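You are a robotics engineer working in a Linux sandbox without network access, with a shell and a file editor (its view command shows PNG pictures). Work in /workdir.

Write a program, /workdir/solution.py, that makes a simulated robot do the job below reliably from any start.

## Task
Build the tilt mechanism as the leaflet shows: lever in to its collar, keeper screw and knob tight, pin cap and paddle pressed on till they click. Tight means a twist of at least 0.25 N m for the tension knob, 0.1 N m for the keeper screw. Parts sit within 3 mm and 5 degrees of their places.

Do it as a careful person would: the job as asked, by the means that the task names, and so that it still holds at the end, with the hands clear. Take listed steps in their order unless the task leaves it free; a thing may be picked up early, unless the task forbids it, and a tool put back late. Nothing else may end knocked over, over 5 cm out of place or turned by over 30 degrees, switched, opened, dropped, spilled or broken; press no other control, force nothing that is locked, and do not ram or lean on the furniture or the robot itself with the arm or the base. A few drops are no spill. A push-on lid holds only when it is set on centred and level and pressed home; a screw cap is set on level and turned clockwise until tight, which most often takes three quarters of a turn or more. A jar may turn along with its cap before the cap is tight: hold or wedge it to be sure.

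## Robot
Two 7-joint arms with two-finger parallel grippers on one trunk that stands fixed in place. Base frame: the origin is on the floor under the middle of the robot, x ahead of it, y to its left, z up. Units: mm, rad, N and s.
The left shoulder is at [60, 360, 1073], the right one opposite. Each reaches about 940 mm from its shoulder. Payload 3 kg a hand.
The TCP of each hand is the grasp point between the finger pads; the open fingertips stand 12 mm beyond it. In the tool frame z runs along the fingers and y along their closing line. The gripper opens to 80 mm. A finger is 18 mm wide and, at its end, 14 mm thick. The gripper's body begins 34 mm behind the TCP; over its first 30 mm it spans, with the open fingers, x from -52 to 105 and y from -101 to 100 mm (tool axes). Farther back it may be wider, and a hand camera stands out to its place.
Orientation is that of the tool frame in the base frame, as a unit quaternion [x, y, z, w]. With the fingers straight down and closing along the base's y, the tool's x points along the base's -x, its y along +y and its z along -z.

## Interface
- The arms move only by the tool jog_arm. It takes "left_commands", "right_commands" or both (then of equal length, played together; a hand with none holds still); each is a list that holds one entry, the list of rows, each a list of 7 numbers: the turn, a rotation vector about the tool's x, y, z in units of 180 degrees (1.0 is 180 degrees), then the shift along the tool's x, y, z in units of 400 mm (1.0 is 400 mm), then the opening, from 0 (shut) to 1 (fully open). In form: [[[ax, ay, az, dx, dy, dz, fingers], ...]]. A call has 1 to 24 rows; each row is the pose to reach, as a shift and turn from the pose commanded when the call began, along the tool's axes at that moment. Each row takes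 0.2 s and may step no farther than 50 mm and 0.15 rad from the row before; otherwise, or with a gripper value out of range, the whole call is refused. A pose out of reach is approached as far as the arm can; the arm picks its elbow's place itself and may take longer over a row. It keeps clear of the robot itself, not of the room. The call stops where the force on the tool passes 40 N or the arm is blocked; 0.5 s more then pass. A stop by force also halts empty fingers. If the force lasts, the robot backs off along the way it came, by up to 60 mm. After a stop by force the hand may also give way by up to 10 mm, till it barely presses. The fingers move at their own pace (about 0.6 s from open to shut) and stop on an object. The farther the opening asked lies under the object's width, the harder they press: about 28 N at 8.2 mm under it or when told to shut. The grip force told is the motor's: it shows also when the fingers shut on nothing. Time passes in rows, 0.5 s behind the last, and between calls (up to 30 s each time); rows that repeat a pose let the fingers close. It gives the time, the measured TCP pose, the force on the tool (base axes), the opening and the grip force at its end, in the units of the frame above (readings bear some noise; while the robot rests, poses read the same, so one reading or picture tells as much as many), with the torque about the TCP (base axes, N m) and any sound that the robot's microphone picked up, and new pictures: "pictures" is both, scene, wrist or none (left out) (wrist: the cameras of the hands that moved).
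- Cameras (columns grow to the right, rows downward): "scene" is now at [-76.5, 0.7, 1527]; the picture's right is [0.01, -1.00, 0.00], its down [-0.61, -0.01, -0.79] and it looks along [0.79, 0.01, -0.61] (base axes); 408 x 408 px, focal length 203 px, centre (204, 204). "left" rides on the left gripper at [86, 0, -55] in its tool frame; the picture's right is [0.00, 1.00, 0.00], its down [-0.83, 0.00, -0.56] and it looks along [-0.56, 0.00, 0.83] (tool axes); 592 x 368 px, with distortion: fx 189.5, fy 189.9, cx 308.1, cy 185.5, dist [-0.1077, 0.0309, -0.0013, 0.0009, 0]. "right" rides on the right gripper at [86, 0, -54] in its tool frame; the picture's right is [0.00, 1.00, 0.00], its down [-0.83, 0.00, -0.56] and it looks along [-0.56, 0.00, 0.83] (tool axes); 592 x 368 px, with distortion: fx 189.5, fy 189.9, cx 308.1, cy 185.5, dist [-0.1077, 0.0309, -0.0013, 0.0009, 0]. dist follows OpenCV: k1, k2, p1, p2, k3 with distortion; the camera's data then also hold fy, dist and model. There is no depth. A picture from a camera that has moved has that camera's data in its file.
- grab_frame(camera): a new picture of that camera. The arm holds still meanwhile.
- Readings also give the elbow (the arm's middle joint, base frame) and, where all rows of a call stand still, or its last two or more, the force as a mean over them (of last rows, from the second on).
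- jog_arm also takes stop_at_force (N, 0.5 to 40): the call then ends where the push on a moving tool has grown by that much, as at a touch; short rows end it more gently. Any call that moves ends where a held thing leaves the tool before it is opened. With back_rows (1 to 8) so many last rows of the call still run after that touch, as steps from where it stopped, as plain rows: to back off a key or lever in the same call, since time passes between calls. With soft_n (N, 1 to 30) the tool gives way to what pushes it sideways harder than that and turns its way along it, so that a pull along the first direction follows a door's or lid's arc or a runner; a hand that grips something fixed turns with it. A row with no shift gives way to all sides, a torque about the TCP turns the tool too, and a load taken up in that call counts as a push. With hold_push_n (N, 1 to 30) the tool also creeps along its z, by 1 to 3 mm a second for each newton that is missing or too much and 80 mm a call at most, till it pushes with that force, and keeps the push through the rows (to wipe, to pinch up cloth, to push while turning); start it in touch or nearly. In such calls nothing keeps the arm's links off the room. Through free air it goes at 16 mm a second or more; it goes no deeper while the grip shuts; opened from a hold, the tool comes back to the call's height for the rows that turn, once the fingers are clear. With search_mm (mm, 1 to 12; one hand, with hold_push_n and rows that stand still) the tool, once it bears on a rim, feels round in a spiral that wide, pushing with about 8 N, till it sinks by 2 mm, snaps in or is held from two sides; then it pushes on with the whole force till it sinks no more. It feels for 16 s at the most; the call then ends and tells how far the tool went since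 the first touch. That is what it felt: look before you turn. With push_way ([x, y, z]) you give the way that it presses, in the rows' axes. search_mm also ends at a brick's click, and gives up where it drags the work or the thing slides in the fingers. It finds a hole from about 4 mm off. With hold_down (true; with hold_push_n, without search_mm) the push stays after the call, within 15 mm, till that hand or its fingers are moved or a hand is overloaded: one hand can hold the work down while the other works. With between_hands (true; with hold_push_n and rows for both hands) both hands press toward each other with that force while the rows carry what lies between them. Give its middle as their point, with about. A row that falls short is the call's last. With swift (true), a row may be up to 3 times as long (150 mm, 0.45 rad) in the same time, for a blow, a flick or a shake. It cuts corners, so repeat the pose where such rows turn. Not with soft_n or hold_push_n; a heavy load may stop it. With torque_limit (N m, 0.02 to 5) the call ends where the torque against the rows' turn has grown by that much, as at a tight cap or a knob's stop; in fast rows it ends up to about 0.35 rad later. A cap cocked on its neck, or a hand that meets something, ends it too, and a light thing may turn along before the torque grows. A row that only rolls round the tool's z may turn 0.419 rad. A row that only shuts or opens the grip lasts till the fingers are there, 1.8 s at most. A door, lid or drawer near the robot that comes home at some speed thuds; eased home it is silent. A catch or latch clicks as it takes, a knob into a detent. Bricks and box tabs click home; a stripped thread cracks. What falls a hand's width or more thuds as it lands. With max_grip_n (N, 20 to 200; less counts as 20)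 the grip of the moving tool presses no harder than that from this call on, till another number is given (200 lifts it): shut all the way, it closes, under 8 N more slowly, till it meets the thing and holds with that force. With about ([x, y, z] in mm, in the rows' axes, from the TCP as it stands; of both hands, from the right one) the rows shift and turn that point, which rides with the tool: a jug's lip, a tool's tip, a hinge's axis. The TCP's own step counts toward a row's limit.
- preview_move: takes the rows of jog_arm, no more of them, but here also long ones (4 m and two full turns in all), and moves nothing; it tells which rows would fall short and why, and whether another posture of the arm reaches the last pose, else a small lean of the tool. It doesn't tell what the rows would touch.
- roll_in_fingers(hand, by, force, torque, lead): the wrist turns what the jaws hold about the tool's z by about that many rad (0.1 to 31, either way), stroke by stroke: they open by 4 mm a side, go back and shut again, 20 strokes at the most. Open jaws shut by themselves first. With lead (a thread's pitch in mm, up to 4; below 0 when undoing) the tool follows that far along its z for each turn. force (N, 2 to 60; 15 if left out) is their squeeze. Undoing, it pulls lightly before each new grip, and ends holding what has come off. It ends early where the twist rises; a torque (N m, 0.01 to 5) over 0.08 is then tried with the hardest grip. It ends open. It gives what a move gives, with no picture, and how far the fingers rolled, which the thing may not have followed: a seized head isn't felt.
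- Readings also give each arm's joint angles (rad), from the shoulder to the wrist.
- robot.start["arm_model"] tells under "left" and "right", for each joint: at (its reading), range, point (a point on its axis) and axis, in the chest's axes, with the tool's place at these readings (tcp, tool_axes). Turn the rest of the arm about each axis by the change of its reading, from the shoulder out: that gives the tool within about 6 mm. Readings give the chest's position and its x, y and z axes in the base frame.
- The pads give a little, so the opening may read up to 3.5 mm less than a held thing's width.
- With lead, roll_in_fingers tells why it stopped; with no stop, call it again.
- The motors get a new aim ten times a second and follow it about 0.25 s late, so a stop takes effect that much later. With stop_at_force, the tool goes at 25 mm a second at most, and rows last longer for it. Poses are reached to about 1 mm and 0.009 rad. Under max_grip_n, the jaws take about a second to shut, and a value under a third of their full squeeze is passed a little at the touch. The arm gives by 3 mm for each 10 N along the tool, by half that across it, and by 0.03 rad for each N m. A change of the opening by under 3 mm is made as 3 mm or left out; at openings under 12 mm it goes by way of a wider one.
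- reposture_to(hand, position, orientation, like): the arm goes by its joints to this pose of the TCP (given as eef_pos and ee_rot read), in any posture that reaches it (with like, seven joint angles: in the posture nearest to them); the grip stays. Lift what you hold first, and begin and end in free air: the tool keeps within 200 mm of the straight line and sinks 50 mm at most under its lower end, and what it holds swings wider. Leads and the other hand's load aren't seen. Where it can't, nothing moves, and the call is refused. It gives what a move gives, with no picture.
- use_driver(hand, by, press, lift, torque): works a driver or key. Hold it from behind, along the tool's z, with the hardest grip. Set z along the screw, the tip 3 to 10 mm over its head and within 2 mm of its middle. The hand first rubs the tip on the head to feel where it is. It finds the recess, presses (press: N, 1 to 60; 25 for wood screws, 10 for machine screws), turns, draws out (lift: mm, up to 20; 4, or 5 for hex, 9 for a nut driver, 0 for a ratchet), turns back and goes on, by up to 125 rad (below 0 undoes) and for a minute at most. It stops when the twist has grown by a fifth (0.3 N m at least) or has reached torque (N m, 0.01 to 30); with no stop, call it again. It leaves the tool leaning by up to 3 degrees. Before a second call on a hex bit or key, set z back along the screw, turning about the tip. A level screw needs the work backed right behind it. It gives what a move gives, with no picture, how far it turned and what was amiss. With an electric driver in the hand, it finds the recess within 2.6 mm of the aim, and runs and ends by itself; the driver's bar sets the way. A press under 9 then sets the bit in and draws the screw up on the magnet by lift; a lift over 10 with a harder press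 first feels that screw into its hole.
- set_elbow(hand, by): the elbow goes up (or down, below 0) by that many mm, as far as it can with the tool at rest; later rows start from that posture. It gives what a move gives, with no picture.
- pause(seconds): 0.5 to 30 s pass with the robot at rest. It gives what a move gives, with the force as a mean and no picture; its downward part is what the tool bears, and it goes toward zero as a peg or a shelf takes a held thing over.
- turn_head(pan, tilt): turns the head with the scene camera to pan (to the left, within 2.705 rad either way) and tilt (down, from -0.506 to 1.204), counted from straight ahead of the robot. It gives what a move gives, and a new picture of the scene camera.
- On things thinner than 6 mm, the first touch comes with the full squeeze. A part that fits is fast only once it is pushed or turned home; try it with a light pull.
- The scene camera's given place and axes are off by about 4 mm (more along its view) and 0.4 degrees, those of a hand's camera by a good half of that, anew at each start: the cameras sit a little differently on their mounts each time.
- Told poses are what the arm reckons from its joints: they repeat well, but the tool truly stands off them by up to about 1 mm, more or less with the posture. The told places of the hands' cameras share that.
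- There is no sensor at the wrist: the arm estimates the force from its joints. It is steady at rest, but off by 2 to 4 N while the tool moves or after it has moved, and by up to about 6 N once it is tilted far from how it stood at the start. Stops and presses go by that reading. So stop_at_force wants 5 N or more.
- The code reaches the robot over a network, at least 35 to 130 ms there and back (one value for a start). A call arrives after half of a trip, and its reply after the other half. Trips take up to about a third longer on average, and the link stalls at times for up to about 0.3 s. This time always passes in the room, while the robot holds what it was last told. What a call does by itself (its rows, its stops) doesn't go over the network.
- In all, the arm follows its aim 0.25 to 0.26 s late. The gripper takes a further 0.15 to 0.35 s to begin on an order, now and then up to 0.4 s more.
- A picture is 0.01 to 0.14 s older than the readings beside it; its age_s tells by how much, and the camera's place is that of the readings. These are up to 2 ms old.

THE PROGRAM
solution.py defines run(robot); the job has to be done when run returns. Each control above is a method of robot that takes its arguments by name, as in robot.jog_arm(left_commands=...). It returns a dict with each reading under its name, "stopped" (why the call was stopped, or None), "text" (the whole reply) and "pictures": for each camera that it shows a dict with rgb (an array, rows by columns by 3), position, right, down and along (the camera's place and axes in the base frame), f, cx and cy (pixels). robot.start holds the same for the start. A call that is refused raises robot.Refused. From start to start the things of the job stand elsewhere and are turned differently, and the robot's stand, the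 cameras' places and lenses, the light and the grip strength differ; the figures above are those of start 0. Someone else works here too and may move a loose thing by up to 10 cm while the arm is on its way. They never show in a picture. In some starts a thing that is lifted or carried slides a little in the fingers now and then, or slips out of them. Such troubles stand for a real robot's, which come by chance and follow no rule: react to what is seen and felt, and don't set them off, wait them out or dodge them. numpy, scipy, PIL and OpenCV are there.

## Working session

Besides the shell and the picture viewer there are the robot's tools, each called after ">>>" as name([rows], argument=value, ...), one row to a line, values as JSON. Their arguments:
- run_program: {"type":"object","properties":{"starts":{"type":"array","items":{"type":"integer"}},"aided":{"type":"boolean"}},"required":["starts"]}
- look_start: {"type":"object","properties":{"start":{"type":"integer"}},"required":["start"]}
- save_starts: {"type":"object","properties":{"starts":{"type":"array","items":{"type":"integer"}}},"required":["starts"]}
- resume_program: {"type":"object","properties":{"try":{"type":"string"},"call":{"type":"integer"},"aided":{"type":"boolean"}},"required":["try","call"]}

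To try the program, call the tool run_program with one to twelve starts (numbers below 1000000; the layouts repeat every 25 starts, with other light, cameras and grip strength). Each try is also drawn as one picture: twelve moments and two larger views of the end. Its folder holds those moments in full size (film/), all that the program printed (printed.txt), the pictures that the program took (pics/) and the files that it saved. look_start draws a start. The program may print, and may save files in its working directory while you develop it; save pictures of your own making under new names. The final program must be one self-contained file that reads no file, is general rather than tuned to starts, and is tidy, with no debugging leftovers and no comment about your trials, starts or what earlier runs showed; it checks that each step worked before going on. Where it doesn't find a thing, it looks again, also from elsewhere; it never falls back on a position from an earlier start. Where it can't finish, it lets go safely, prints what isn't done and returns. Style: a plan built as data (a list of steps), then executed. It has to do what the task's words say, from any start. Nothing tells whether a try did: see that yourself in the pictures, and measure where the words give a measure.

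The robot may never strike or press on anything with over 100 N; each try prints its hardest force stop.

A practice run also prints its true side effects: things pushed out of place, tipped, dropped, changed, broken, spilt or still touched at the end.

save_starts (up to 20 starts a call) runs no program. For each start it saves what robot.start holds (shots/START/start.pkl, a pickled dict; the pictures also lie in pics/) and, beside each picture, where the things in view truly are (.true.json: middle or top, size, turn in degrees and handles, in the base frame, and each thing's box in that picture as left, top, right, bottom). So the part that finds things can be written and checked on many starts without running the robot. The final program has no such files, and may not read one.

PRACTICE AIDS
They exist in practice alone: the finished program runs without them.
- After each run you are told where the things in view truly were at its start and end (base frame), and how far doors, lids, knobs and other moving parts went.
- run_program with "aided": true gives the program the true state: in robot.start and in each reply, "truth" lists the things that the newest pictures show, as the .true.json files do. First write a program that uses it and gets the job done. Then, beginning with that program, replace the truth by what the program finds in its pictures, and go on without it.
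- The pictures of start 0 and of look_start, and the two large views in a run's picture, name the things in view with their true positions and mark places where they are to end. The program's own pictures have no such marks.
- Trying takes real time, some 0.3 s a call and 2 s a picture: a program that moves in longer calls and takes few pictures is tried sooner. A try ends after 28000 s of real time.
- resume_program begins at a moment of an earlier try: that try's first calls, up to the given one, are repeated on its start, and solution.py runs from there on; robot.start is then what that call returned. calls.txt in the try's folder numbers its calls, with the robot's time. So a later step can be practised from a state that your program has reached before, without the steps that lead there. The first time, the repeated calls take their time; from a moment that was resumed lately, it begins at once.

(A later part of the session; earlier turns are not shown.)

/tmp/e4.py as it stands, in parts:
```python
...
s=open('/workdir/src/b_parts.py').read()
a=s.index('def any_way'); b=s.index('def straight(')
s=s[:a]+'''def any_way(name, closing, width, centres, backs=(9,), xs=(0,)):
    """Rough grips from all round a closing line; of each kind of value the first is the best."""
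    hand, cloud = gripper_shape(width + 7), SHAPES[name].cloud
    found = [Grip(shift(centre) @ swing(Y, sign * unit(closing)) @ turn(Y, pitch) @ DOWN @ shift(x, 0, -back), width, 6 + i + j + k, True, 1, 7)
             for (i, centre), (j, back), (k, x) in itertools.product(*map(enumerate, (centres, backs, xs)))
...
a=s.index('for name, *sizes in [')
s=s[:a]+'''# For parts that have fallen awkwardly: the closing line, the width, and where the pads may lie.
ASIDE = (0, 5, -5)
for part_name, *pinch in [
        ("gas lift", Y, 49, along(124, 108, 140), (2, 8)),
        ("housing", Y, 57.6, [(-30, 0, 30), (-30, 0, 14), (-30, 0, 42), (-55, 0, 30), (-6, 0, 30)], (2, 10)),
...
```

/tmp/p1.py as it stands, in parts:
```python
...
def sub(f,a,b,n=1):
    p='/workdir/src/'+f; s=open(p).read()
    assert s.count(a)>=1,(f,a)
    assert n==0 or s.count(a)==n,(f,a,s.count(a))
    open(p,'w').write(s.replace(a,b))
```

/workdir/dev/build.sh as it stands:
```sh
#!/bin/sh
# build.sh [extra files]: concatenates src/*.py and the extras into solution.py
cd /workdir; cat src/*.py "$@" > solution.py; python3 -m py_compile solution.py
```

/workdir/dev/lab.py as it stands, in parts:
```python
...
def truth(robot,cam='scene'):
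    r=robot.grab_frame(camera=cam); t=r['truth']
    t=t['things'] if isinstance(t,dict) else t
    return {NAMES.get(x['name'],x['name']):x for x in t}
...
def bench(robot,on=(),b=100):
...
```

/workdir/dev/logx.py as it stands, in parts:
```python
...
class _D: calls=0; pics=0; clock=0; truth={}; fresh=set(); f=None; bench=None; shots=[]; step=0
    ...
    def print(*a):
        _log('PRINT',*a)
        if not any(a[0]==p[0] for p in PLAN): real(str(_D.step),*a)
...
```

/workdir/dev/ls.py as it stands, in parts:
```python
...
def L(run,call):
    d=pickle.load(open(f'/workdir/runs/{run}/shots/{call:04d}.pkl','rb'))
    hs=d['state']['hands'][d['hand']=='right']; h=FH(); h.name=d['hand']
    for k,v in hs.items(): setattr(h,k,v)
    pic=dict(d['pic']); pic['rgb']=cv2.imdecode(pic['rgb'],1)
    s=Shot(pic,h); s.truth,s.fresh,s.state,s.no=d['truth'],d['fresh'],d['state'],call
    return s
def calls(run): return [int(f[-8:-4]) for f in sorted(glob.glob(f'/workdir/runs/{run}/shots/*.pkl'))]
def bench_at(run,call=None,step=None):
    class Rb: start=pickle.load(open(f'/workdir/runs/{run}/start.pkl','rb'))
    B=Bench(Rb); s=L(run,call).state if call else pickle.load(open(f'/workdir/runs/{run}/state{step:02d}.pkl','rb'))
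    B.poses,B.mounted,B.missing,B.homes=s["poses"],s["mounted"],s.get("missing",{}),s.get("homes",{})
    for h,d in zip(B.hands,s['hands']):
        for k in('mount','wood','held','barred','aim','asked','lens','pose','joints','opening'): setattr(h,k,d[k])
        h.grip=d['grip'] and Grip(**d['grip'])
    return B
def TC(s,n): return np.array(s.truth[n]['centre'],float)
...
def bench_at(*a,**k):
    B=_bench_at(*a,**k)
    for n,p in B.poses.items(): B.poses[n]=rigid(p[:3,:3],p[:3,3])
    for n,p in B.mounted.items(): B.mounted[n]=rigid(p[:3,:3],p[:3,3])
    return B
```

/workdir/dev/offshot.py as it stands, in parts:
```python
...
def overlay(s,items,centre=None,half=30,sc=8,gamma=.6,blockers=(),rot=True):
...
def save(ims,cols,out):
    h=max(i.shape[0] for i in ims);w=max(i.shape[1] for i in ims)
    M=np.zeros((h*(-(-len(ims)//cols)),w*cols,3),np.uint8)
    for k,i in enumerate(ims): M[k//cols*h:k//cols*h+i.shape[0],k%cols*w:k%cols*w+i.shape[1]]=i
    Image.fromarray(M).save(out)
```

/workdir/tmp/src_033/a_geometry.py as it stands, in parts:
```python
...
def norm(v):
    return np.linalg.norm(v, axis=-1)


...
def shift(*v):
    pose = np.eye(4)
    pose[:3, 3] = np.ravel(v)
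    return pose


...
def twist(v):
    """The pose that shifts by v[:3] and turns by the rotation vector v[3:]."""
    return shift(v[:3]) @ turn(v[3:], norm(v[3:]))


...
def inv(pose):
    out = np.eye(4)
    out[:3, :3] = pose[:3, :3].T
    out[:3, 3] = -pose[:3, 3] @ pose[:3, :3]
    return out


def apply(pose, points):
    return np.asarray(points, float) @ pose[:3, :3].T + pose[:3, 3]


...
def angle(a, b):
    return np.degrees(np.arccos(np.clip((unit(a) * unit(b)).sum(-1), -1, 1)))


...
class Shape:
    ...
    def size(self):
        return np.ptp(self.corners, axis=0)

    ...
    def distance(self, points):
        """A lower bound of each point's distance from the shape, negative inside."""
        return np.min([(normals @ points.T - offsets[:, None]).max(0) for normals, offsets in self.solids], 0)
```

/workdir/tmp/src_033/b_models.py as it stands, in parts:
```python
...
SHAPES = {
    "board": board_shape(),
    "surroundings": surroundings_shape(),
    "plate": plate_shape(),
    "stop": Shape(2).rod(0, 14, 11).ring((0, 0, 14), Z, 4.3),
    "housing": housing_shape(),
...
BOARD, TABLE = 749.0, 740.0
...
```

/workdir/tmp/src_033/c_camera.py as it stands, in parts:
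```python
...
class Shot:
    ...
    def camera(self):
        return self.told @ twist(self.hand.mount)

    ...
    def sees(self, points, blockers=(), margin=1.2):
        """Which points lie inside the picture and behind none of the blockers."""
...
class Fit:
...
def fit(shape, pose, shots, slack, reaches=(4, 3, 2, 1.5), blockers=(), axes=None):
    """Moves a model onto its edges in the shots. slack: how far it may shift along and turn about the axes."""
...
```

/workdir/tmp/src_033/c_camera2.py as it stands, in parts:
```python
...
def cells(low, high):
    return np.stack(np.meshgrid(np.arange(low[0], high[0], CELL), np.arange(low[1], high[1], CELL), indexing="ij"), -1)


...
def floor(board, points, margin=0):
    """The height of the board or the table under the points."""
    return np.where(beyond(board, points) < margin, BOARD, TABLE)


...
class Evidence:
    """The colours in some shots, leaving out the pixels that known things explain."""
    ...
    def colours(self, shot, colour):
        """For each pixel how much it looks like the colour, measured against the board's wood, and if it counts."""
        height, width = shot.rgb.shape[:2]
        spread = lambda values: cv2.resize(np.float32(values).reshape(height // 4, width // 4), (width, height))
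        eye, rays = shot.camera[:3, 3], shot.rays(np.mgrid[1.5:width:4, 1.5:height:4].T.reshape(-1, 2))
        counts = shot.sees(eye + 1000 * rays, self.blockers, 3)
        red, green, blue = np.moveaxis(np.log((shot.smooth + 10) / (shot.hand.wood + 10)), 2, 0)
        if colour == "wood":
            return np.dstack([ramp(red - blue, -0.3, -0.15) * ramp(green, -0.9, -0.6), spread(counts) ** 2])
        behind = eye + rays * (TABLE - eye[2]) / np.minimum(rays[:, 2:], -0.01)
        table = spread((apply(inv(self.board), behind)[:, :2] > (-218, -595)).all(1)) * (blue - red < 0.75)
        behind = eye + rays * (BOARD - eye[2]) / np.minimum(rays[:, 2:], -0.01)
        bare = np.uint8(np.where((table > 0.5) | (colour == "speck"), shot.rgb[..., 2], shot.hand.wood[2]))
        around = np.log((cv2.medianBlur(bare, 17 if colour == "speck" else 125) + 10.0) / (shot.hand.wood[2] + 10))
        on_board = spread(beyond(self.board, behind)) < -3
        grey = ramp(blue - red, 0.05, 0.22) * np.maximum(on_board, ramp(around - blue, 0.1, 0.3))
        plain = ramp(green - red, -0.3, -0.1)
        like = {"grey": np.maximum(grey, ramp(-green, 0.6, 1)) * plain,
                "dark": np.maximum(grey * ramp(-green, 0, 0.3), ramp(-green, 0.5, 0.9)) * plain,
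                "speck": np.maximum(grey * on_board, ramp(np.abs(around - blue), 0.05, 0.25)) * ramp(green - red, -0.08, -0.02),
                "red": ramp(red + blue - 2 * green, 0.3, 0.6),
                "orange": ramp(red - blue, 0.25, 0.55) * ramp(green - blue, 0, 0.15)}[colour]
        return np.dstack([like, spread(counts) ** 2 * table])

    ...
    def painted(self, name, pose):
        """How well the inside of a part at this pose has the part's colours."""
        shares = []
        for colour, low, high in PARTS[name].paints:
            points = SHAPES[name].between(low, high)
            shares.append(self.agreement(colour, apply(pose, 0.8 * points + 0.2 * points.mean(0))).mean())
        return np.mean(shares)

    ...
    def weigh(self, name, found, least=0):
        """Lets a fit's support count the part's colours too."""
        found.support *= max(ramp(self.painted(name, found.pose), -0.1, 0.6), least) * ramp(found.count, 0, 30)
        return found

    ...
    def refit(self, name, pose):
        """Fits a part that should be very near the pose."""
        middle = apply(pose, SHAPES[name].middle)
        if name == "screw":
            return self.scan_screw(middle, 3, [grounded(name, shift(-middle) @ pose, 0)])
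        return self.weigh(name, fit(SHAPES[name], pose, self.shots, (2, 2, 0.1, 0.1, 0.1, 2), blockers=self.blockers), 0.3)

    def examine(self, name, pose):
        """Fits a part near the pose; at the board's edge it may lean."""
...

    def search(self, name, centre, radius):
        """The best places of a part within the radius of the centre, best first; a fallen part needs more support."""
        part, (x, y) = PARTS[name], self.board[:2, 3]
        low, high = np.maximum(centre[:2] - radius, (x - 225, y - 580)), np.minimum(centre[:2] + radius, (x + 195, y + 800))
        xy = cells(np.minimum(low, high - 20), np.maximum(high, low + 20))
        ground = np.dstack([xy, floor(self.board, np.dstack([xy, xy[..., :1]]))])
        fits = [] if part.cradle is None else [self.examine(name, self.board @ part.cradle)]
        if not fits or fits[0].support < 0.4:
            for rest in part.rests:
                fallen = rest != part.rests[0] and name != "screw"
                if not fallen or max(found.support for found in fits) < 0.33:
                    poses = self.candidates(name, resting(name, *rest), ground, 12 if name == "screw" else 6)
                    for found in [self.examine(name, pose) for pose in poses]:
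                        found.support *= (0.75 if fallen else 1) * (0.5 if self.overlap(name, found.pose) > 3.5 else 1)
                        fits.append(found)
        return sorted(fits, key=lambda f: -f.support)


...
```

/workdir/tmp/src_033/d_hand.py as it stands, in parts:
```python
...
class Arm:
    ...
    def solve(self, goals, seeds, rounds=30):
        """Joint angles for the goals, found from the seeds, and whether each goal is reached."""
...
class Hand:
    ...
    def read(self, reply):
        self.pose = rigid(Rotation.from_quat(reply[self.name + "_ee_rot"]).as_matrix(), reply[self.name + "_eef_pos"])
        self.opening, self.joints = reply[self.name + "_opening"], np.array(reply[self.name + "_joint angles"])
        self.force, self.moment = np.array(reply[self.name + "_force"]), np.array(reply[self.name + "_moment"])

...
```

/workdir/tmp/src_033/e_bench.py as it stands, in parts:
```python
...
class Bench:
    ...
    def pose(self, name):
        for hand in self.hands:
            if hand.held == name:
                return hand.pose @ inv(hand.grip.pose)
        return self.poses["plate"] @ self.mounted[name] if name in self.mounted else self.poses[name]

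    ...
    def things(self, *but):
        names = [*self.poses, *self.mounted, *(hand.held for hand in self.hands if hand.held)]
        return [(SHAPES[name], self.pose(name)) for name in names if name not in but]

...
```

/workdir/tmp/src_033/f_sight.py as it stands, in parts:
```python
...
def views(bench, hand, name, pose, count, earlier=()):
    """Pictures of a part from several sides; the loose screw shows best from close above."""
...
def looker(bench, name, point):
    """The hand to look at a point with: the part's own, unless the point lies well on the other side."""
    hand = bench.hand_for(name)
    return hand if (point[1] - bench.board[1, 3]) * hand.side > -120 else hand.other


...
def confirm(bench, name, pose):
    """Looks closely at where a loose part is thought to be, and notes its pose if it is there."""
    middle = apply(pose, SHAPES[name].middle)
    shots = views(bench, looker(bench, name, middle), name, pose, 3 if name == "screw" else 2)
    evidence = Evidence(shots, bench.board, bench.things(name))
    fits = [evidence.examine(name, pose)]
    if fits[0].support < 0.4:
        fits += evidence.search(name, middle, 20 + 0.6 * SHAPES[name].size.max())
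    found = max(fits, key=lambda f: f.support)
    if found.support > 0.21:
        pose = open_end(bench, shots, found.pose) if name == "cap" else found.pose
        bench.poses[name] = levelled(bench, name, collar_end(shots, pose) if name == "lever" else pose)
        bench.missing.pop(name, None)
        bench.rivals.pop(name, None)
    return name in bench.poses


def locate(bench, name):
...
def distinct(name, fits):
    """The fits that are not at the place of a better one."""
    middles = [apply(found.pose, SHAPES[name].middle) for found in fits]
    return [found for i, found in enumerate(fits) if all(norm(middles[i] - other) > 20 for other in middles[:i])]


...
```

```bash
cd /workdir; export OMP_NUM_THREADS=1
cat > dev/conf.py <<'E'
"""conf.py: the CONFIRM cases of logged runs -> cases(runs) yields (run,name,calls,ok,line)"""
exec(open('/workdir/dev/ls.py').read())
import re
def cases(*keys):
    for d in sorted(sum((glob.glob(f'/workdir/runs/{k}*') for k in keys),[])):
        run=d.split('/')[-1]; looks=[]
        for l in open(d+'/log.txt'):
            if ' LOOK ' in l: looks=looks+[int(l.split()[0])] if 'confirm' in l else []
            if 'CONFIRM' in l and looks:
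                name=re.search(r'CONFIRM (.*?) (True|False)',l)
                yield run,name[1],looks,name[2]=='True',l.strip()
                looks=[]
def setup(run,name,looks):
    shots=[L(run,c) for c in looks[:3 if name=='screw' else 2]]; B=bench_at(run,looks[0])
    B.poses.pop(name,None)
    return B,shots,Evidence(shots,B.board,B.things(name))
def aimed(shots):
    """the point the views look at"""
    A=sum(np.eye(3)-np.outer(s.camera[:3,2],s.camera[:3,2]) for s in shots); b=sum((np.eye(3)-np.outer(s.camera[:3,2],s.camera[:3,2]))@s.camera[:3,3] for s in shots)
    return np.linalg.solve(A,b)
def err(s,name,pose):
    t=s.truth[name]; return '%s tilt %3.0f/%3d'%(np.round(apply(pose,SHAPES[name].middle)-t['centre'],1),angle(pose[:3,2],Z),t.get('tilt',0))
E
cat > /tmp/a.py <<'E'
exec(open('dev/conf.py').read())
import time
def loosen(self,name,found,N=40):
    shape, chance = SHAPES[name], np.random.default_rng(0)
    spread = np.r_[2 + shape.size / 12, [min(400 / shape.size.max(), 12)] * 3]
    best = found
    for _ in range(N):
        centre = best.pose @ shift(shape.middle)
        start = centre @ twist(chance.normal(0, spread)) @ inv(centre) @ best.pose
        trial = self.weigh(name, fit(shape, start, self.shots, (4,4,4,8,8,8), blockers=self.blockers))
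        corners=apply(trial.pose,shape.corners)
        if trial.support > best.support and (corners[:,2]-floor(self.board,corners,-2)).min()>-2.5: best = trial
    return best
for run,name,looks,ok,l in cases(*sys.argv[1:]):
    if name in('screw','plate'): continue
    B,shots,E=setup(run,name,looks); c=aimed(shots); s=shots[-1]
    if name not in s.fresh or norm(c-TC(s,name))>20+.6*SHAPES[name].size.max(): continue
    m=B.missing.get(name); fits=[E.examine(name,m)] if m is not None else []
    if not fits or fits[0].support<.4: fits+=E.search(name,c,20+.6*SHAPES[name].size.max())
    f=max(fits,key=lambda f:f.support)
    if f.support<.4:
        t=time.process_time(); g=loosen(E,name,f)
        print(run[2:],looks[0],'%-8s'%name[:8],'%.2f'%f.support,err(s,name,f.pose),'-> %.2f x%.1f'%(g.support,g.support/max(f.support,.01)),err(s,name,g.pose),'%.0fs'%(time.process_time()-t),flush=True)
E
(python3 /tmp/a.py 033_start1 > /tmp/o1 2>&1 &  python3 /tmp/a.py 033_start3 033_start4 033_start8 >/tmp/o2 2>&1; wait); cat /tmp/o1 /tmp/o2 | tr -s ' ' | cut -c1-130 | head -100
```

```text
3_start10 205 pin 0.33 [ 2.6 -1. 0.3] tilt 87/ 93 -> 0.33 x1.0 [ 2.6 -1. 0.3] tilt 87/ 93 1s
3_start10 235 cap 0.38 [-0.8 2.2 0.4] tilt 0/ 0 -> 0.43 x1.1 [-0.7 1.6 1.4] tilt 5/ 0 1s
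3_start11 164 housing 0.33 [-0.2 0.3 0.6] tilt 0/ 0 -> 0.33 x1.0 [-0.2 0.3 0.6] tilt 0/ 0 1s
3_start11 187 pin 0.31 [0.8 0.2 0.1] tilt 90/ 90 -> 0.31 x1.0 [0.8 0.2 0.1] tilt 90/ 90 1s
3_start11 288 spring 0.33 [ 1.7 -0.4 -0.1] tilt 0/ 0 -> 0.33 x1.0 [ 1.7 -0.4 -0.1] tilt 0/ 0 1s
3_start11 333 sleeve 0.24 [ 1.3 0.7 -2. ] tilt 23/ 17 -> 0.45 x1.8 [ 0.7 -0.5 0.4] tilt 16/ 17 1s
3_start11 350 sleeve 0.32 [0.7 0.1 0.1] tilt 0/ 0 -> 0.35 x1.1 [ 0.8 0.1 -0. ] tilt 0/ 0 1s
3_start11 375 washer 0.32 [ 0.9 -0.5 1.3] tilt 0/ 0 -> 0.35 x1.1 [ 0.9 -0.4 1.8] tilt 2/ 0 1s
3_start11 397 knob 0.29 [0.6 0.2 0.2] tilt 0/ 0 -> 0.30 x1.0 [0.9 0.1 0.6] tilt 2/ 0 1s
3_start11 420 knob 0.30 [-0.2 -0.2 0.2] tilt 0/ 0 -> 0.33 x1.1 [-0.2 -0.2 0.3] tilt 2/ 0 1s
3_start11 706 screwdri 0.34 [-0. 0.7 -5. ] tilt 86/ 0 -> 0.44 x1.3 [-0.4 0.9 -3.2] tilt 87/ 0 1s
3_start11 868 gas lift 0.27 [ 0.4 0.4 -1.8] tilt 90/ 88 -> 0.52 x1.9 [ 0.7 11.1 -1.4] tilt 90/ 88 1s
3_start12 134 knob 0.36 [-0. -1. -0.2] tilt 0/ 0 -> 0.36 x1.0 [-0. -1. -0.2] tilt 0/ 0 1s
3_start13 131 pin 0.36 [-2.1 1. 0.2] tilt 87/ 93 -> 0.40 x1.1 [-2.1 0.4 0.6] tilt 85/ 93 1s
3_start13 154 pin 0.33 [-3.2 0.7 0.2] tilt 87/ 93 -> 0.33 x1.0 [-3.2 0.7 0.2] tilt 87/ 93 1s
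3_start13 208 cap 0.39 [0.4 0.2 0.6] tilt 0/ 0 -> 0.47 x1.2 [-0. 0.7 1.3] tilt 8/ 0 1s
3_start13 253 cap 0.04 [-0.9 1.3 1.2] tilt 90/ 90 -> 0.09 x2.4 [-1.2 -1.3 1.1] tilt 90/ 90 1s
3_start13 336 cap 0.04 [-0.4 3.8 1.1] tilt 90/ 90 -> 0.09 x2.1 [-0.9 -0.8 1. ] tilt 92/ 90 1s
3_start13 414 cap 0.05 [-1.1 2.1 1. ] tilt 90/ 90 -> 0.09 x1.9 [-0.9 0.5 -0.6] tilt 94/ 90 1s
3_start14 22 housing 0.38 [-0.3 -0.9 -0.6] tilt 0/ 0 -> 0.38 x1.0 [-0.3 -0.9 -0.6] tilt 0/ 0 1s
3_start14 101 housing 0.32 [ 0.2 -1.2 -0. ] tilt 0/ 0 -> 0.32 x1.0 [ 0.2 -1.2 -0. ] tilt 0/ 0 1s
3_start14 124 pin 0.33 [ 0.5 -1. -0.2] tilt 90/ 90 -> 0.33 x1.0 [ 0.5 -1. -0.2] tilt 90/ 90 1s
3_start14 129 knob 0.23 [-0.6 -1.7 -0.2] tilt 0/ 0 -> 0.28 x1.2 [ 0.4 -2. -1.3] tilt 4/ 0 1s
3_start14 147 pin 0.33 [ 0.4 -1. -0.3] tilt 90/ 90 -> 0.33 x1.0 [ 0.4 -1. -0.3] tilt 90/ 90 1s
3_start14 175 cap 0.37 [-0.2 0.5 0.5] tilt 0/ 0 -> 0.45 x1.2 [-0.3 0.2 1.6] tilt 4/ 0 1s
3_start14 201 cap 0.31 [0.3 0.5 0.7] tilt 90/ 90 -> 0.45 x1.5 [0.4 0.4 1.1] tilt 95/ 90 1s
3_start14 271 spring 0.36 [ 0.3 -0.3 -0.6] tilt 0/ 0 -> 0.36 x1.0 [ 0.3 -0.3 -0.6] tilt 0/ 0 1s
3_start14 291 spring 0.31 [ 0.2 -1.3 -0.6] tilt 0/ 0 -> 0.34 x1.1 [ 1.2 -2.5 1.3] tilt 5/ 0 1s
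3_start14 316 spring 0.36 [-0.5 -0.9 -1. ] tilt 0/ 0 -> 0.41 x1.1 [ 0.4 -0.8 -1.8] tilt 2/ 0 1s
3_start14 356 sleeve 0.31 [ 0.5 -2.5 0.1] tilt 0/ 0 -> 0.42 x1.3 [ 0.9 -1.6 -1.4] tilt 1/ 0 1s
3_start14 381 washer 0.36 [ 0.7 -1.1 0.3] tilt 0/ 0 -> 0.38 x1.1 [ 0.8 -0.9 0.9] tilt 2/ 0 1s
3_start14 414 washer 0.19 [ 2. 0.8 -6.6] tilt 0/ 22 -> 0.43 x2.3 [ 0.2 -0.8 -1.4] tilt 22/ 22 1s
3_start14 425 washer 0.26 [ 1.1 1.1 -6.6] tilt 0/ 22 -> 0.42 x1.7 [ 0.7 -0.8 -1.9] tilt 21/ 22 1s
3_start14 436 washer 0.20 [ 2.8 0.8 -6.5] tilt 0/ 22 -> 0.40 x2.0 [ 0.6 -0.8 -1.8] tilt 21/ 22 1s
3_start14 445 washer 0.17 [ 1.1 0. -6.6] tilt 0/ 22 -> 0.37 x2.2 [-0.4 -1.1 -1.4] tilt 20/ 22 1s
3_start14 454 washer 0.26 [ 0.9 1.1 -6.6] tilt 0/ 22 -> 0.42 x1.6 [ 0.7 -0.8 -2. ] tilt 20/ 22 1s
3_start14 483 knob 0.20 [ 0.2 -0.9 -0.2] tilt 0/ 0 -> 0.28 x1.4 [ 0.6 -1. -0.7] tilt 4/ 0 1s
3_start14 499 knob 0.07 [-2.7 -6. 5.7] tilt 90/ 0 -> 0.14 x2.1 [-15. 3.7 11.2] tilt 55/ 0 1s
3_start14 508 knob 0.25 [-1.3 -1. 0.1] tilt 0/ 0 -> 0.28 x1.1 [-0.5 -1.9 -1.3] tilt 4/ 0 1s
3_start14 696 screwdri 0.35 [-0.6 -3.3 1.9] tilt 86/158 -> 0.48 x1.4 [-0.1 -2.9 4.4] tilt 88/158 1s
3_start14 760 screwdri 0.37 [ 0.9 0.6 -5.1] tilt 86/ 0 -> 0.43 x1.2 [ 0.1 0.6 -2.6] tilt 87/ 0 1s
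3_start14 872 screwdri 0.35 [-1. 0.8 -5.3] tilt 86/ 0 -> 0.49 x1.4 [-0.1 0.4 -3.2] tilt 87/ 0 1s
3_start14 879 paddle 0.36 [-0.3 0.5 -0.2] tilt 90/ 90 -> 0.37 x1.0 [-0.3 0.4 -0.2] tilt 91/ 90 1s
3_start15 164 cap 0.33 [-1.1 0.3 0.3] tilt 0/ 0 -> 0.35 x1.1 [-0.9 -0.2 -0.5] tilt 5/ 0 1s
3_start15 194 cap 0.23 [-0.5 -0.5 0.3] tilt 90/ 90 -> 0.30 x1.3 [ 0.8 0.4 -1.7] tilt 89/ 90 1s
3_start15 221 cap 0.34 [-1.2 0.2 0.2] tilt 90/ 90 -> 0.43 x1.3 [-1.6 0.2 -0.4] tilt 88/ 90 1s
3_start15 270 cap 0.01 [ 0.9 2.1 14.1] tilt 90/ 90 -> 0.07 x5.4 [ 0. -0.7 -0. ] tilt 92/ 90 1s
3_start15 348 cap 0.01 [ 1. 3.2 14.1] tilt 90/ 90 -> 0.07 x5.4 [-0.3 -1.5 -0.8] tilt 86/ 90 1s
3_start15 423 cap 0.01 [ 3.6 1. 14.1] tilt 90/ 90 -> 0.06 x5.3 [ 2.1 -8.3 12.6] tilt 92/ 90 1s
3_start18 156 cap 0.35 [-0.8 -0. 0.6] tilt 0/ 0 -> 0.37 x1.1 [-1. 0.1 1.4] tilt 0/ 0 1s
3_start18 230 sleeve 0.23 [ 0.2 -2.7 -3.1] tilt 23/ 16 -> 0.23 x1.0 [ 0.2 -2.7 -3.1] tilt 23/ 16 1s
3_start18 259 sleeve 0.26 [-0.7 0.7 0.7] tilt 88/ 90 -> 0.55 x2.2 [ 0.5 -0.2 -0.5] tilt 89/ 90 1s
3_start18 303 washer 0.39 [0.1 0.2 0.8] tilt 0/ 0 -> 0.41 x1.1 [-0.2 0.3 0.4] tilt 4/ 0 1s
3_start18 346 knob 0.38 [0.4 0.5 0.1] tilt 21/ 20 -> 0.39 x1.0 [ 0. -0. 0.8] tilt 26/ 20 1s
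3_start18 363 knob 0.33 [-0.4 0.3 -0. ] tilt 0/ 0 -> 0.33 x1.0 [-0.3 0.1 -0.1] tilt 1/ 0 1s
3_start18 544 screwdri 0.38 [-0.1 0.9 -5.3] tilt 86/ 0 -> 0.46 x1.2 [-0.8 0.7 -3.7] tilt 88/ 0 1s
3_start18 716 paddle 0.40 [-1.4 0.5 -0.5] tilt 90/ 90 -> 0.43 x1.1 [-1.2 0.8 -0.2] tilt 89/ 90 1s
3_start18 804 gas lift 0.22 [ -1.2 -17.9 1. ] tilt 90/ 90 -> 0.30 x1.4 [ 4. -0.2 -1.9] tilt 91/ 90 1s
3_start18 816 gas lift 0.25 [ -1.9 -15.2 1. ] tilt 90/ 90 -> 0.54 x2.1 [-1.7 0. -1.3] tilt 91/ 90 1s
3_start18 828 gas lift 0.23 [ -2.7 -14.9 1. ] tilt 90/ 90 -> 0.53 x2.3 [-1. -0. -1.3] tilt 91/ 90 1s
3_start18 839 gas lift 0.23 [ -3.3 -18.7 1. ] tilt 90/ 90 -> 0.50 x2.2 [-1.7 0.1 -1. ] tilt 91/ 90 1s
3_start3 114 knob 0.31 [0.1 0. 0.3] tilt 1/ 0 -> 0.32 x1.1 [ 0.4 -0.2 0.5] tilt 1/ 0 1s
3_start3 160 cap 0.37 [-0.1 -0.8 0.6] tilt 0/ 0 -> 0.50 x1.3 [-0.2 -0.2 1.8] tilt 1/ 0 1s
3_start3 204 cap 0.04 [0.7 2.9 1. ] tilt 90/ 90 -> 0.08 x2.1 [-0.1 -0.6 1.4] tilt 87/ 90 1s
3_start3 286 cap 0.07 [0. 0.7 1.2] tilt 90/ 90 -> 0.08 x1.1 [-0.1 0.5 1.6] tilt 91/ 90 1s
3_start3 368 cap 0.08 [-0.2 0.8 1.2] tilt 90/ 90 -> 0.08 x1.0 [-0.2 0.8 1.2] tilt 90/ 90 1s
3_start3 450 cap 0.04 [0.5 4.8 1.1] tilt 90/ 90 -> 0.08 x2.2 [0.5 0.5 1.4] tilt 94/ 90 1s
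3_start4 152 pin 0.37 [ 0.1 -0.3 0.2] tilt 90/ 90 -> 0.37 x1.0 [ 0.1 -0.3 0.2] tilt 90/ 90 1s
3_start4 157 knob 0.36 [-1. 0.3 0.6] tilt 2/ 0 -> 0.37 x1.0 [-0.9 0.3 0.6] tilt 1/ 0 1s
3_start4 252 pin 0.37 [ 0.2 -0.3 0.2] tilt 90/ 90 -> 0.37 x1.0 [ 0.2 -0.3 0.2] tilt 90/ 90 1s
3_start4 282 pin 0.16 [1.7 0.5 0.1] tilt 87/ 93 -> 0.30 x1.9 [-1.1 -5.5 3. ] tilt 94/ 93 1s
3_start8 175 pin 0.14 [-3.9 -0.1 -4. ] tilt 90/ 90 -> 0.34 x2.3 [ 1.1 -0.5 -0. ] tilt 92/ 90 1s
```

```bash
cd /workdir; export OMP_NUM_THREADS=1; cat > /tmp/b.py <<'E'
exec(open('/tmp/a.py').read().split('for run,name')[0])
ims=[]
for run,name,looks,ok,l in cases('033_start11','033_start18','031_start10'):
    if (name,looks[0]) in (('gas lift',868),) or (name=='keeper' and re.search(r'err\[[34]\.',l)):
        B,shots,E=setup(run,name,looks); c=aimed(shots); m=B.missing.get(name)
        f=max([E.examine(name,m)]+E.search(name,c,20+.6*SHAPES[name].size.max()),key=lambda f:f.support); g=loosen(E,name,f)
        print(run,looks,l,f.support,g.support,err(shots[0],name,f.pose),err(shots[0],name,g.pose),shots[0].truth[name],shots[1].truth[name]['centre'])
        h=130 if name=='gas lift' else 50
        ims+=[overlay(s,[(SHAPES[name],f.pose),(SHAPES[name],g.pose)],TC(s,name),h,200/h) for s in shots]
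save(ims[:6],3,'tmp/a.png')
E
python3 /tmp/b.py
```

```text
031_start10 [387, 389] 389  914.0   CONFIRM keeper True err[4.2, 5.9, 0.2] dyaw 0.4 tilt 0 z [-0.0, 0.0, 1.0] 0.32764884577049275 0.49048392705539423 [4.2 5.9 0.4] tilt   0/  0 [-1.2  0.6  0.7] tilt   1/  0 {'name': 'lever keeper', 'centre': [762.0, -396.0, 769.0], 'size': [15.0, 52.0, 40.0], 'yaw': -46.0, 'tilt': 0, 'foot_top_z': [749.0, 789.0]} [762.0, -396.0, 769.0]
033_start11 [868, 870] 870 2026.4   CONFIRM gas lift True err[0.4, 0.4, -1.6] tilt 88 z [-0.04, -1.0, -0.0] 0.27182956010458587 0.5196038350482147 [ 0.4  0.4 -1.8] tilt  90/ 88 [ 0.7 11.1 -1.4] tilt  90/ 88 {'name': 'short gas lift', 'centre': [684.0, -270.0, 775.0], 'size': [50.0, 49.0, 200.0], 'yaw': -174.0, 'tilt': 88, 'foot_top_z': [741.0, 808.0]} [684.0, -270.0, 775.0]
033_start18 [431, 433] 433  954.0   CONFIRM keeper True err[3.9, 7.1, 0.2] dyaw 0.0 tilt 0 z [-0.0, 0.0, 1.0] 0.22643655341294175 0.4900246080210223 [ 9.4 14.3  0.2] tilt   0/  0 [-0.9  0.6  0.6] tilt   1/  0 {'name': 'lever keeper', 'centre': [800.0, -378.0, 769.0], 'size': [15.0, 52.0, 40.0], 'yaw': 144.0, 'tilt': 0, 'foot_top_z': [749.0, 789.0]} [800.0, -378.0, 769.0]
```

View /workdir/tmp/a.png

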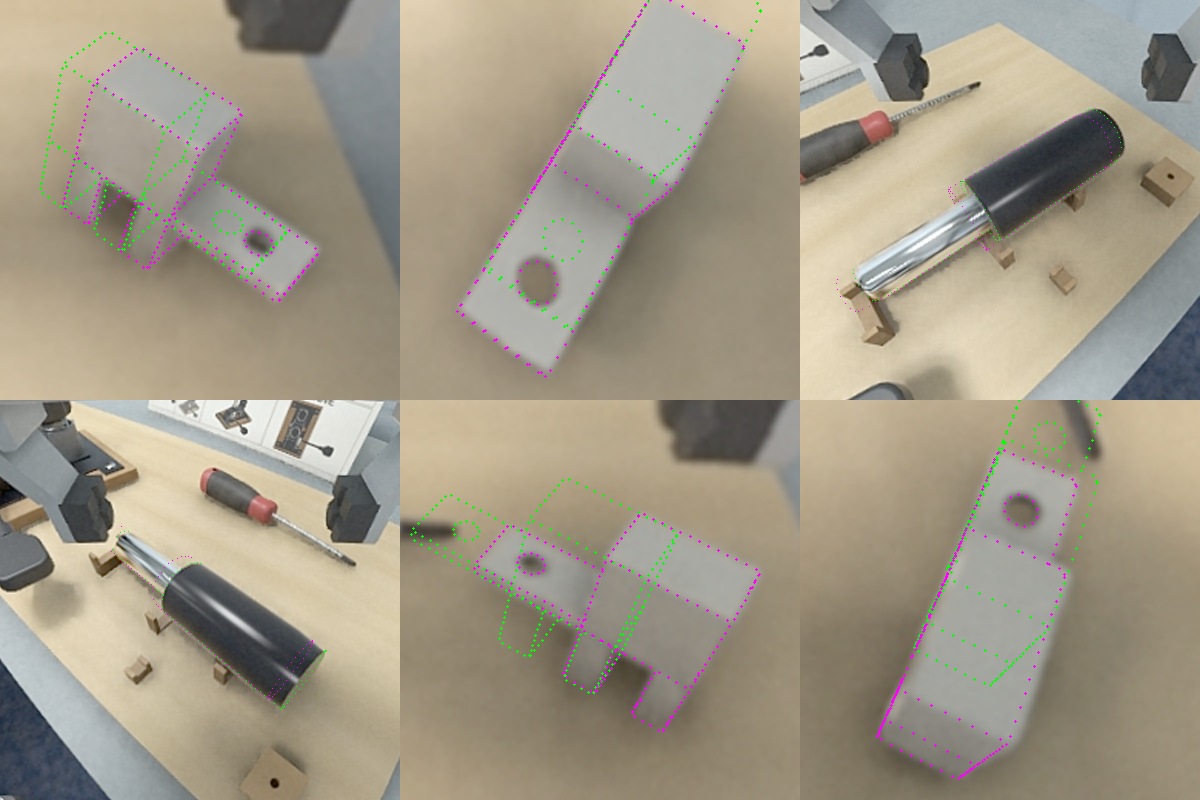

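```bash
cd /workdir; export OMP_NUM_THREADS=1; sed -i 's/N=40/N=90/; s/twist(chance.normal(0, spread))/twist(chance.normal(0, spread) * (chance.random(6) < 0.45))/' /tmp/a.py; sed -i 's/^        print(run\[2:\]/        if g.support>1.3*f.support and g.support>.15: print(run[2:]/' /tmp/a.py; (python3 /tmp/a.py 033 032_start1 > /tmp/o1 2>&1 &  python3 /tmp/a.py 031 032_start2 032_start4 032_start5 032_start8 >/tmp/o2 2>&1; wait); cat /tmp/o1 /tmp/o2 | tr -s ' ' | grep -v screwdri | sort -k3,3 | cut -c1-130 | head -100
```

```text
2_start18 159 cap 0.39 [-0.8 -0.1 0.6] tilt 0/ 0 -> 0.56 x1.4 [-1.2 0.1 2.2] tilt 1/ 0 2s
3_start14 201 cap 0.31 [0.3 0.5 0.7] tilt 90/ 90 -> 0.47 x1.5 [0.4 0.4 1.1] tilt 95/ 90 2s
3_start15 194 cap 0.23 [-0.5 -0.5 0.3] tilt 90/ 90 -> 0.33 x1.4 [ 1.4 -1.1 -0.5] tilt 81/ 90 2s
3_start3 160 cap 0.37 [-0.1 -0.8 0.6] tilt 0/ 0 -> 0.51 x1.4 [-0.2 -0.3 1.7] tilt 1/ 0 2s
3_start11 868 gas lift 0.27 [ 0.4 0.4 -1.8] tilt 90/ 88 -> 0.64 x2.3 [ 0.3 -0.3 -1.6] tilt 88/ 88 2s
3_start18 804 gas lift 0.22 [ -1.2 -17.9 1. ] tilt 90/ 90 -> 0.48 x2.2 [-1.1 -0.2 -2.4] tilt 90/ 90 2s
3_start18 816 gas lift 0.25 [ -1.9 -15.2 1. ] tilt 90/ 90 -> 0.56 x2.2 [-1.4 -0.1 -1.8] tilt 90/ 90 2s
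3_start18 828 gas lift 0.23 [ -2.7 -14.9 1. ] tilt 90/ 90 -> 0.54 x2.3 [-1.1 -0. -1.2] tilt 91/ 90 2s
3_start18 839 gas lift 0.23 [ -3.3 -18.7 1. ] tilt 90/ 90 -> 0.51 x2.2 [-1.4 0.1 -1. ] tilt 91/ 90 2s
1_start4 326 knob 0.09 [-4. 6.8 0. ] tilt 0/ 0 -> 0.30 x3.3 [-0.3 0.1 0.3] tilt 7/ 0 2s
3_start14 129 knob 0.23 [-0.6 -1.7 -0.2] tilt 0/ 0 -> 0.34 x1.4 [ 0.3 -1.9 -1.1] tilt 3/ 0 2s
3_start14 483 knob 0.20 [ 0.2 -0.9 -0.2] tilt 0/ 0 -> 0.32 x1.6 [ 1.2 -1.2 -1.2] tilt 3/ 0 2s
3_start14 499 knob 0.07 [-2.7 -6. 5.7] tilt 90/ 0 -> 0.16 x2.4 [-5.9 -2.4 9.1] tilt 106/ 0 2s
2_start15 356 lever 0.40 [ 0.1 0.2 -0.6] tilt 90/ 90 -> 0.76 x1.9 [ 2.1 0.4 -6.3] tilt 90/ 90 2s
3_start10 205 pin 0.33 [ 2.6 -1. 0.3] tilt 87/ 93 -> 0.44 x1.3 [ 0.7 -0.7 0.7] tilt 87/ 93 2s
3_start13 131 pin 0.36 [-2.1 1. 0.2] tilt 87/ 93 -> 0.53 x1.5 [1. 0.3 0.7] tilt 87/ 93 2s
3_start13 154 pin 0.33 [-3.2 0.7 0.2] tilt 87/ 93 -> 0.52 x1.6 [0.8 0.7 1. ] tilt 87/ 93 2s
3_start4 282 pin 0.16 [1.7 0.5 0.1] tilt 87/ 93 -> 0.29 x1.8 [2.1 3. 3.1] tilt 92/ 93 2s
3_start8 175 pin 0.14 [-3.9 -0.1 -4. ] tilt 90/ 90 -> 0.35 x2.4 [-0.5 3. -4.3] tilt 90/ 90 2s
1_start5 231 sleeve 0.34 [ 0.5 0.9 -1.6] tilt 21/ 16 -> 0.49 x1.4 [ 0.4 0.2 -1.3] tilt 15/ 16 2s
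1_start9 238 sleeve 0.24 [-0.7 -0.7 -2.2] tilt 28/ 22 -> 0.50 x2.1 [ 1.8 0.4 -0.1] tilt 25/ 22 1s
2_start17 222 sleeve 0.27 [ 1.9 0.1 -2.3] tilt 11/ 15 -> 0.47 x1.7 [ 1.1 -0.2 -1.5] tilt 15/ 15 2s
2_start18 250 sleeve 0.20 [-4.5 -2. -1.9] tilt 14/ 16 -> 0.51 x2.6 [ 0.4 -0.2 -0.7] tilt 17/ 16 2s
2_start18 259 sleeve 0.21 [ 2.8 -0.2 -4.5] tilt 9/ 16 -> 0.52 x2.5 [ 0.3 -0.1 -0.8] tilt 17/ 16 2s
3_start11 333 sleeve 0.24 [ 1.3 0.7 -2. ] tilt 23/ 17 -> 0.44 x1.8 [ 0.8 -0.5 0.3] tilt 16/ 17 2s
3_start14 356 sleeve 0.31 [ 0.5 -2.5 0.1] tilt 0/ 0 -> 0.45 x1.4 [ 1. -1.5 -1.5] tilt 1/ 0 1s
3_start18 230 sleeve 0.23 [ 0.2 -2.7 -3.1] tilt 23/ 16 -> 0.55 x2.4 [-0.1 0. -0.6] tilt 16/ 16 2s
3_start18 259 sleeve 0.26 [-0.7 0.7 0.7] tilt 88/ 90 -> 0.59 x2.3 [ 0.5 -0.1 -0.4] tilt 89/ 90 2s
1_start6 207 spring 0.39 [ 0.3 -0.2 -0.4] tilt 0/ 0 -> 0.51 x1.3 [ 1.6 -0. -0.5] tilt 6/ 0 1s
2_start16 256 washer 0.27 [ 0.2 -0.2 0.9] tilt 0/ 0 -> 0.36 x1.3 [-0.1 -0.5 2.1] tilt 3/ 0 2s
2_start4 319 washer 0.33 [0.7 0.5 0.7] tilt 0/ 0 -> 0.43 x1.3 [0.1 0.4 1.5] tilt 2/ 0 2s
3_start14 414 washer 0.19 [ 2. 0.8 -6.6] tilt 0/ 22 -> 0.45 x2.4 [ 0.2 -0.9 -1.3] tilt 21/ 22 2s
3_start14 425 washer 0.26 [ 1.1 1.1 -6.6] tilt 0/ 22 -> 0.44 x1.7 [ 0.8 -0.8 -2. ] tilt 21/ 22 2s
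3_start14 436 washer 0.20 [ 2.8 0.8 -6.5] tilt 0/ 22 -> 0.40 x2.0 [ 0.6 -0.8 -1.7] tilt 22/ 22 2s
3_start14 445 washer 0.17 [ 1.1 0. -6.6] tilt 0/ 22 -> 0.39 x2.3 [-0.3 -1.1 -1.4] tilt 19/ 22 2s
3_start14 454 washer 0.26 [ 0.9 1.1 -6.6] tilt 0/ 22 -> 0.45 x1.7 [ 0.7 -0.7 -1.8] tilt 21/ 22 2s
```

```bash
cd /workdir; export OMP_NUM_THREADS=1; cat > /tmp/e1.py <<'E'
exec(open('/tmp/p1.py').read())
sub('src/c_camera2.py','''    def search(self, name, centre, radius):''','''    def loosen(self, name, pose):
        """Fits a part that may lean, perch or have slid: tries from poses scattered around the best one so far."""
        shape, chance, best = SHAPES[name], np.random.default_rng(0), Fit(pose, 0, 0)
        spread = np.r_[2 + shape.size / 12, [min(400 / shape.size.max(), 12)] * 3]
        for _ in range(90):
            centre = best.pose @ shift(shape.middle)
            start = centre @ twist(chance.normal(0, spread) * (chance.random(6) < 0.45) * bool(best.support)) @ inv(centre) @ best.pose
            found = self.weigh(name, fit(shape, start, self.shots, (4, 4, 4, 8, 8, 8), blockers=self.blockers))
            corners = apply(found.pose, shape.corners)
            if found.support > best.support and (corners[:, 2] - floor(self.board, corners, -2)).min() > -2.5:
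                best = found
        return replace(best, support=0.7 * best.support)

    def ground(self, xy):
        """The points on the table, the board or the plate's deck at these places."""
        points = np.dstack([xy, floor(self.board, np.dstack([xy, xy[..., :1]]))])
        for pose in (pose for shape, pose in self.blockers if shape is SHAPES["plate"]):
            inside = lambda z: SHAPES["plate"].distance(apply(inv(pose), points + z * Z).reshape(-1, 3)).reshape(xy.shape[:2]) < 0
            points[..., 2] += 18 * inside(9) + 2.8 * inside(19.4)
        return points

    def search(self, name, centre, radius):''')
sub('src/c_camera2.py','''        xy = cells(np.minimum(low, high - 20), np.maximum(high, low + 20))
        ground = np.dstack([xy, floor(self.board, np.dstack([xy, xy[..., :1]]))])
''','''        ground = self.ground(cells(np.minimum(low, high - 20), np.maximum(high, low + 20)))
''')
sub('src/c_camera2.py','''        counts = shot.sees(eye + 1000 * rays, self.blockers, 3)
''','''        counts = shot.sees(eye + 1000 * rays, () if colour == "orange" else self.blockers, 3)  # nothing but the cap is orange
''')
sub('src/f_sight.py','''    middle = apply(pose, SHAPES[name].middle)
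    shots = views(bench, looker(bench, name, middle), name, pose, 3 if name == "screw" else 2)
''','''    middle = apply(pose, SHAPES[name].middle)
    hand = looker(bench, name, middle)
    shots = views(bench, hand, name, pose, 3 if name == "screw" else 2)
''')
sub('src/f_sight.py','''    found = max(fits, key=lambda f: f.support)
    if found.support > 0.21:
''','''    found = max(fits, key=lambda f: f.support)
    if 0.08 < found.support < 0.36 and name not in ("screw", "plate"):
        loose = evidence.loosen(name, found.pose)
        if loose.support > max(found.support, 0.18):  # one more view decides
            shots = views(bench, hand, name, loose.pose, 1, shots)
            evidence = Evidence(shots, bench.board, bench.things(name))
            found = max(evidence.examine(name, found.pose), evidence.loosen(name, loose.pose), key=lambda f: f.support)
    if found.support > 0.21:
''')
E
cat /tmp/p1.py; python3 /tmp/e1.py; sh dev/build.sh; head -20 dev/base.py; cat > /tmp/c.py <<'E'
exec(open('dev/conf.py').read())
ims=[]
for key in ('033_start3','033_start10','033_start12','033_start13','033_start15'):
  k=0
  for run,name,looks,ok,l in cases(key):
    if name!='cap' or ok: continue
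    B,shots,E=setup(run,name,looks); m=B.missing.get(name); c=apply(m,SHAPES[name].middle)
    if norm(c-B.poses['plate'][:3,3])>100 or k>1: continue
    k+=1
    fits=[E.examine(name,m)]+E.search(name,c,20+.6*SHAPES[name].size.max()); f=max(fits,key=lambda f:f.support); g=E.loosen(name,f.pose)
    print(run,looks,'%.2f'%f.support,err(shots[1],name,f.pose),'%.2f'%g.support,err(shots[1],name,g.pose),'paint %.2f'%E.painted(name,f.pose))
    cs=[c_ for c_ in calls(run) if c_>looks[-1]][:2]; sh=[L(run,c_) for c_ in cs]
    fs=Evidence(sh,B.board,B.things()).search(name,c*(1,1,0)+BOARD*Z,130)
    print('   wide',[('%.2f'%f.support,err(sh[1],name,f.pose)) for f in distinct(name,fs)[:2]])
E
python3 /tmp/c.py
```

```text
import re
def sub(f,a,b,n=1):
    p='/workdir/src/'+f; s=open(p).read()
    assert s.count(a)>=1,(f,a)
    assert n==0 or s.count(a)==n,(f,a,s.count(a))
    open(p,'w').write(s.replace(a,b))
"""offline helpers: exec(open('dev/base.py').read())"""
import glob,json,pickle,os,re,time,sys
exec(''.join(open(f).read() for f in sorted(glob.glob('/workdir/src/*.py'))))
np.set_printoptions(precision=1,suppress=True,linewidth=170)
NAMES={'mechanism plate':'plate','rubber stop':'stop','rocker housing':'housing','pivot pin':'pin','tension spring':'spring','spring sleeve':'sleeve','spring washer':'washer','height lever':'lever','lever keeper':'keeper','short gas lift':'gas lift','pin cap':'cap','tension knob':'knob','height paddle':'paddle','cross screwdriver':'screwdriver','keeper screw':'screw'}
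def offtruth(st):
    t={}
    for f in glob.glob(f'/workdir/shots/{st}/pics/*.true.json'):
        for x in json.load(open(f))['things']: t[NAMES.get(x['name'],x['name'])]=x
    for f in glob.glob(f'/workdir/runs/026_start{st}/survey.pkl'):
        for d in pickle.load(open(f,'rb')):
            for x in d['truth'] or []: t[NAMES.get(x['name'],x['name'])]=x
    return t
def world(st,seed=0):
    t=offtruth(st); rng=np.random.default_rng(st+100*seed)
    board=shift(t['pin']['centre'][0]+134,t['pin']['centre'][1]-321,749)
    W={'board':board,'surroundings':board}
    for n,x in t.items():
        if n not in PARTS: continue
        c=np.array(x['centre'],float); fl=shift(c[0],c[1],float(floor(board,c)))Traceback (most recent call last):
  File "/tmp/e1.py", line 2, in <module>
    sub('src/c_camera2.py','''    def search(self, name, centre, radius):''','''    def loosen(self, name, pose):
    ~~~^^^^^^^^^^^^^^^^^^^^^^^^^^^^^^^^^^^^^^^^^^^^^^^^^^^^^^^^^^^^^^^^^^^^^^^^^^^^^^^^^^^^^^^^^^^^^^^^^^^^^^^^^^
            """Fits a part that may lean, perch or have slid: tries from poses scattered around the best one so far."""
            ^^^^^^^^^^^^^^^^^^^^^^^^^^^^^^^^^^^^^^^^^^^^^^^^^^^^^^^^^^^^^^^^^^^^^^^^^^^^^^^^^^^^^^^^^^^^^^^^^^^^^^^^^^^
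    ...<18 lines>...
    
    
        def search(self, name, centre, radius):''')
        ^^^^^^^^^^^^^^^^^^^^^^^^^^^^^^^^^^^^^^^^^^^
  File "<string>", line 3, in sub
FileNotFoundError: [Errno 2] No such file or directory: '/workdir/src/src/c_camera2.py'
Traceback (most recent call last):
  File "/tmp/c.py", line 10, in <module>
    fits=[E.examine(name,m)]+E.search(name,c,20+.6*SHAPES[name].size.max()); f=max(fits,key=lambda f:f.support); g=E.loosen(name,f.pose)
                                                                                                                   ^^^^^^^^
AttributeError: 'Evidence' object has no attribute 'loosen'
```

```bash
cd /workdir; export OMP_NUM_THREADS=1; sed -i "s#sub('src/#sub('#" /tmp/e1.py; python3 /tmp/e1.py; sh dev/build.sh; python3 /tmp/c.py
```

```text
033_start3 [204, 206] 0.28 [  8.7   8.2 -12.8] tilt   0/ 90 0.30 [  8.5   8.6 -11.8] tilt   4/ 90 paint 0.84
   wide [('0.25', '[-10.5  12.7 -12.9] tilt   0/ 90')]
033_start3 [286, 288] 0.50 [0.  0.7 1.2] tilt  90/ 90 0.38 [-0.1  0.5  1.5] tilt  92/ 90 paint 0.97
   wide [('0.15', '[  3.8   7.2 -12.8] tilt   0/ 90')]
033_start10 [277, 279] 0.16 [-0.4  5.7  0.3] tilt   0/ 90 0.24 [-0.6  6.3 -2.3] tilt  23/ 90 paint 0.86
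   wide [('0.34', '[-1.3  1.4  0.3] tilt  90/ 90')]
033_start10 [356, 358] 0.21 [0.2 5.7 0.3] tilt   0/ 90 0.29 [ 0.6  7.9 -7.4] tilt  72/ 90 paint 0.82
   wide [('0.36', '[-1.1  1.4  0.3] tilt  90/ 90')]
033_start12 [250, 252] 0.11 [2.6 5.2 0.4] tilt  90/ 90 0.27 [ 0.5  2.1 -3.8] tilt 101/ 90 paint 0.75
   wide [('0.34', '[-1.3 -0.4  0.5] tilt  90/ 90')]
033_start12 [327, 329] 0.17 [-0.8  2.3  0.4] tilt  90/ 90 0.25 [-0.6 -2.7  5. ] tilt 117/ 90 paint 0.91
   wide [('0.26', '[-0.8 -0.3  0.3] tilt   0/ 90')]
033_start13 [253, 256] 0.27 [-0.9  1.3  1.2] tilt  90/ 90 0.47 [-1.1 -1.4  1.1] tilt  89/ 90 paint 0.96
   wide [('0.18', '[ -0.5  -3.5 -12.8] tilt   0/ 90')]
033_start13 [336, 339] 0.31 [-0.4  3.8  1.1] tilt  90/ 90 0.46 [-1.  -0.9  1. ] tilt  93/ 90 paint 0.93
   wide [('0.24', '[-11.3  10.5 -12.9] tilt   0/ 90')]
033_start15 [270, 272] 0.24 [1.3 3.7 0.1] tilt   0/ 90 0.30 [ 1.5 -0.9  3.3] tilt  29/ 90 paint 0.98
   wide [('0.29', '[-0.2  2.4  0.3] tilt  90/ 90')]
033_start15 [348, 350] 0.25 [-0.6 -0.7  0.1] tilt  90/ 90 0.35 [-0.6  0.1 -0. ] tilt  78/ 90 paint 0.94
   wide [('0.32', '[-0.6  0.8  0.2] tilt  90/ 90')]
```

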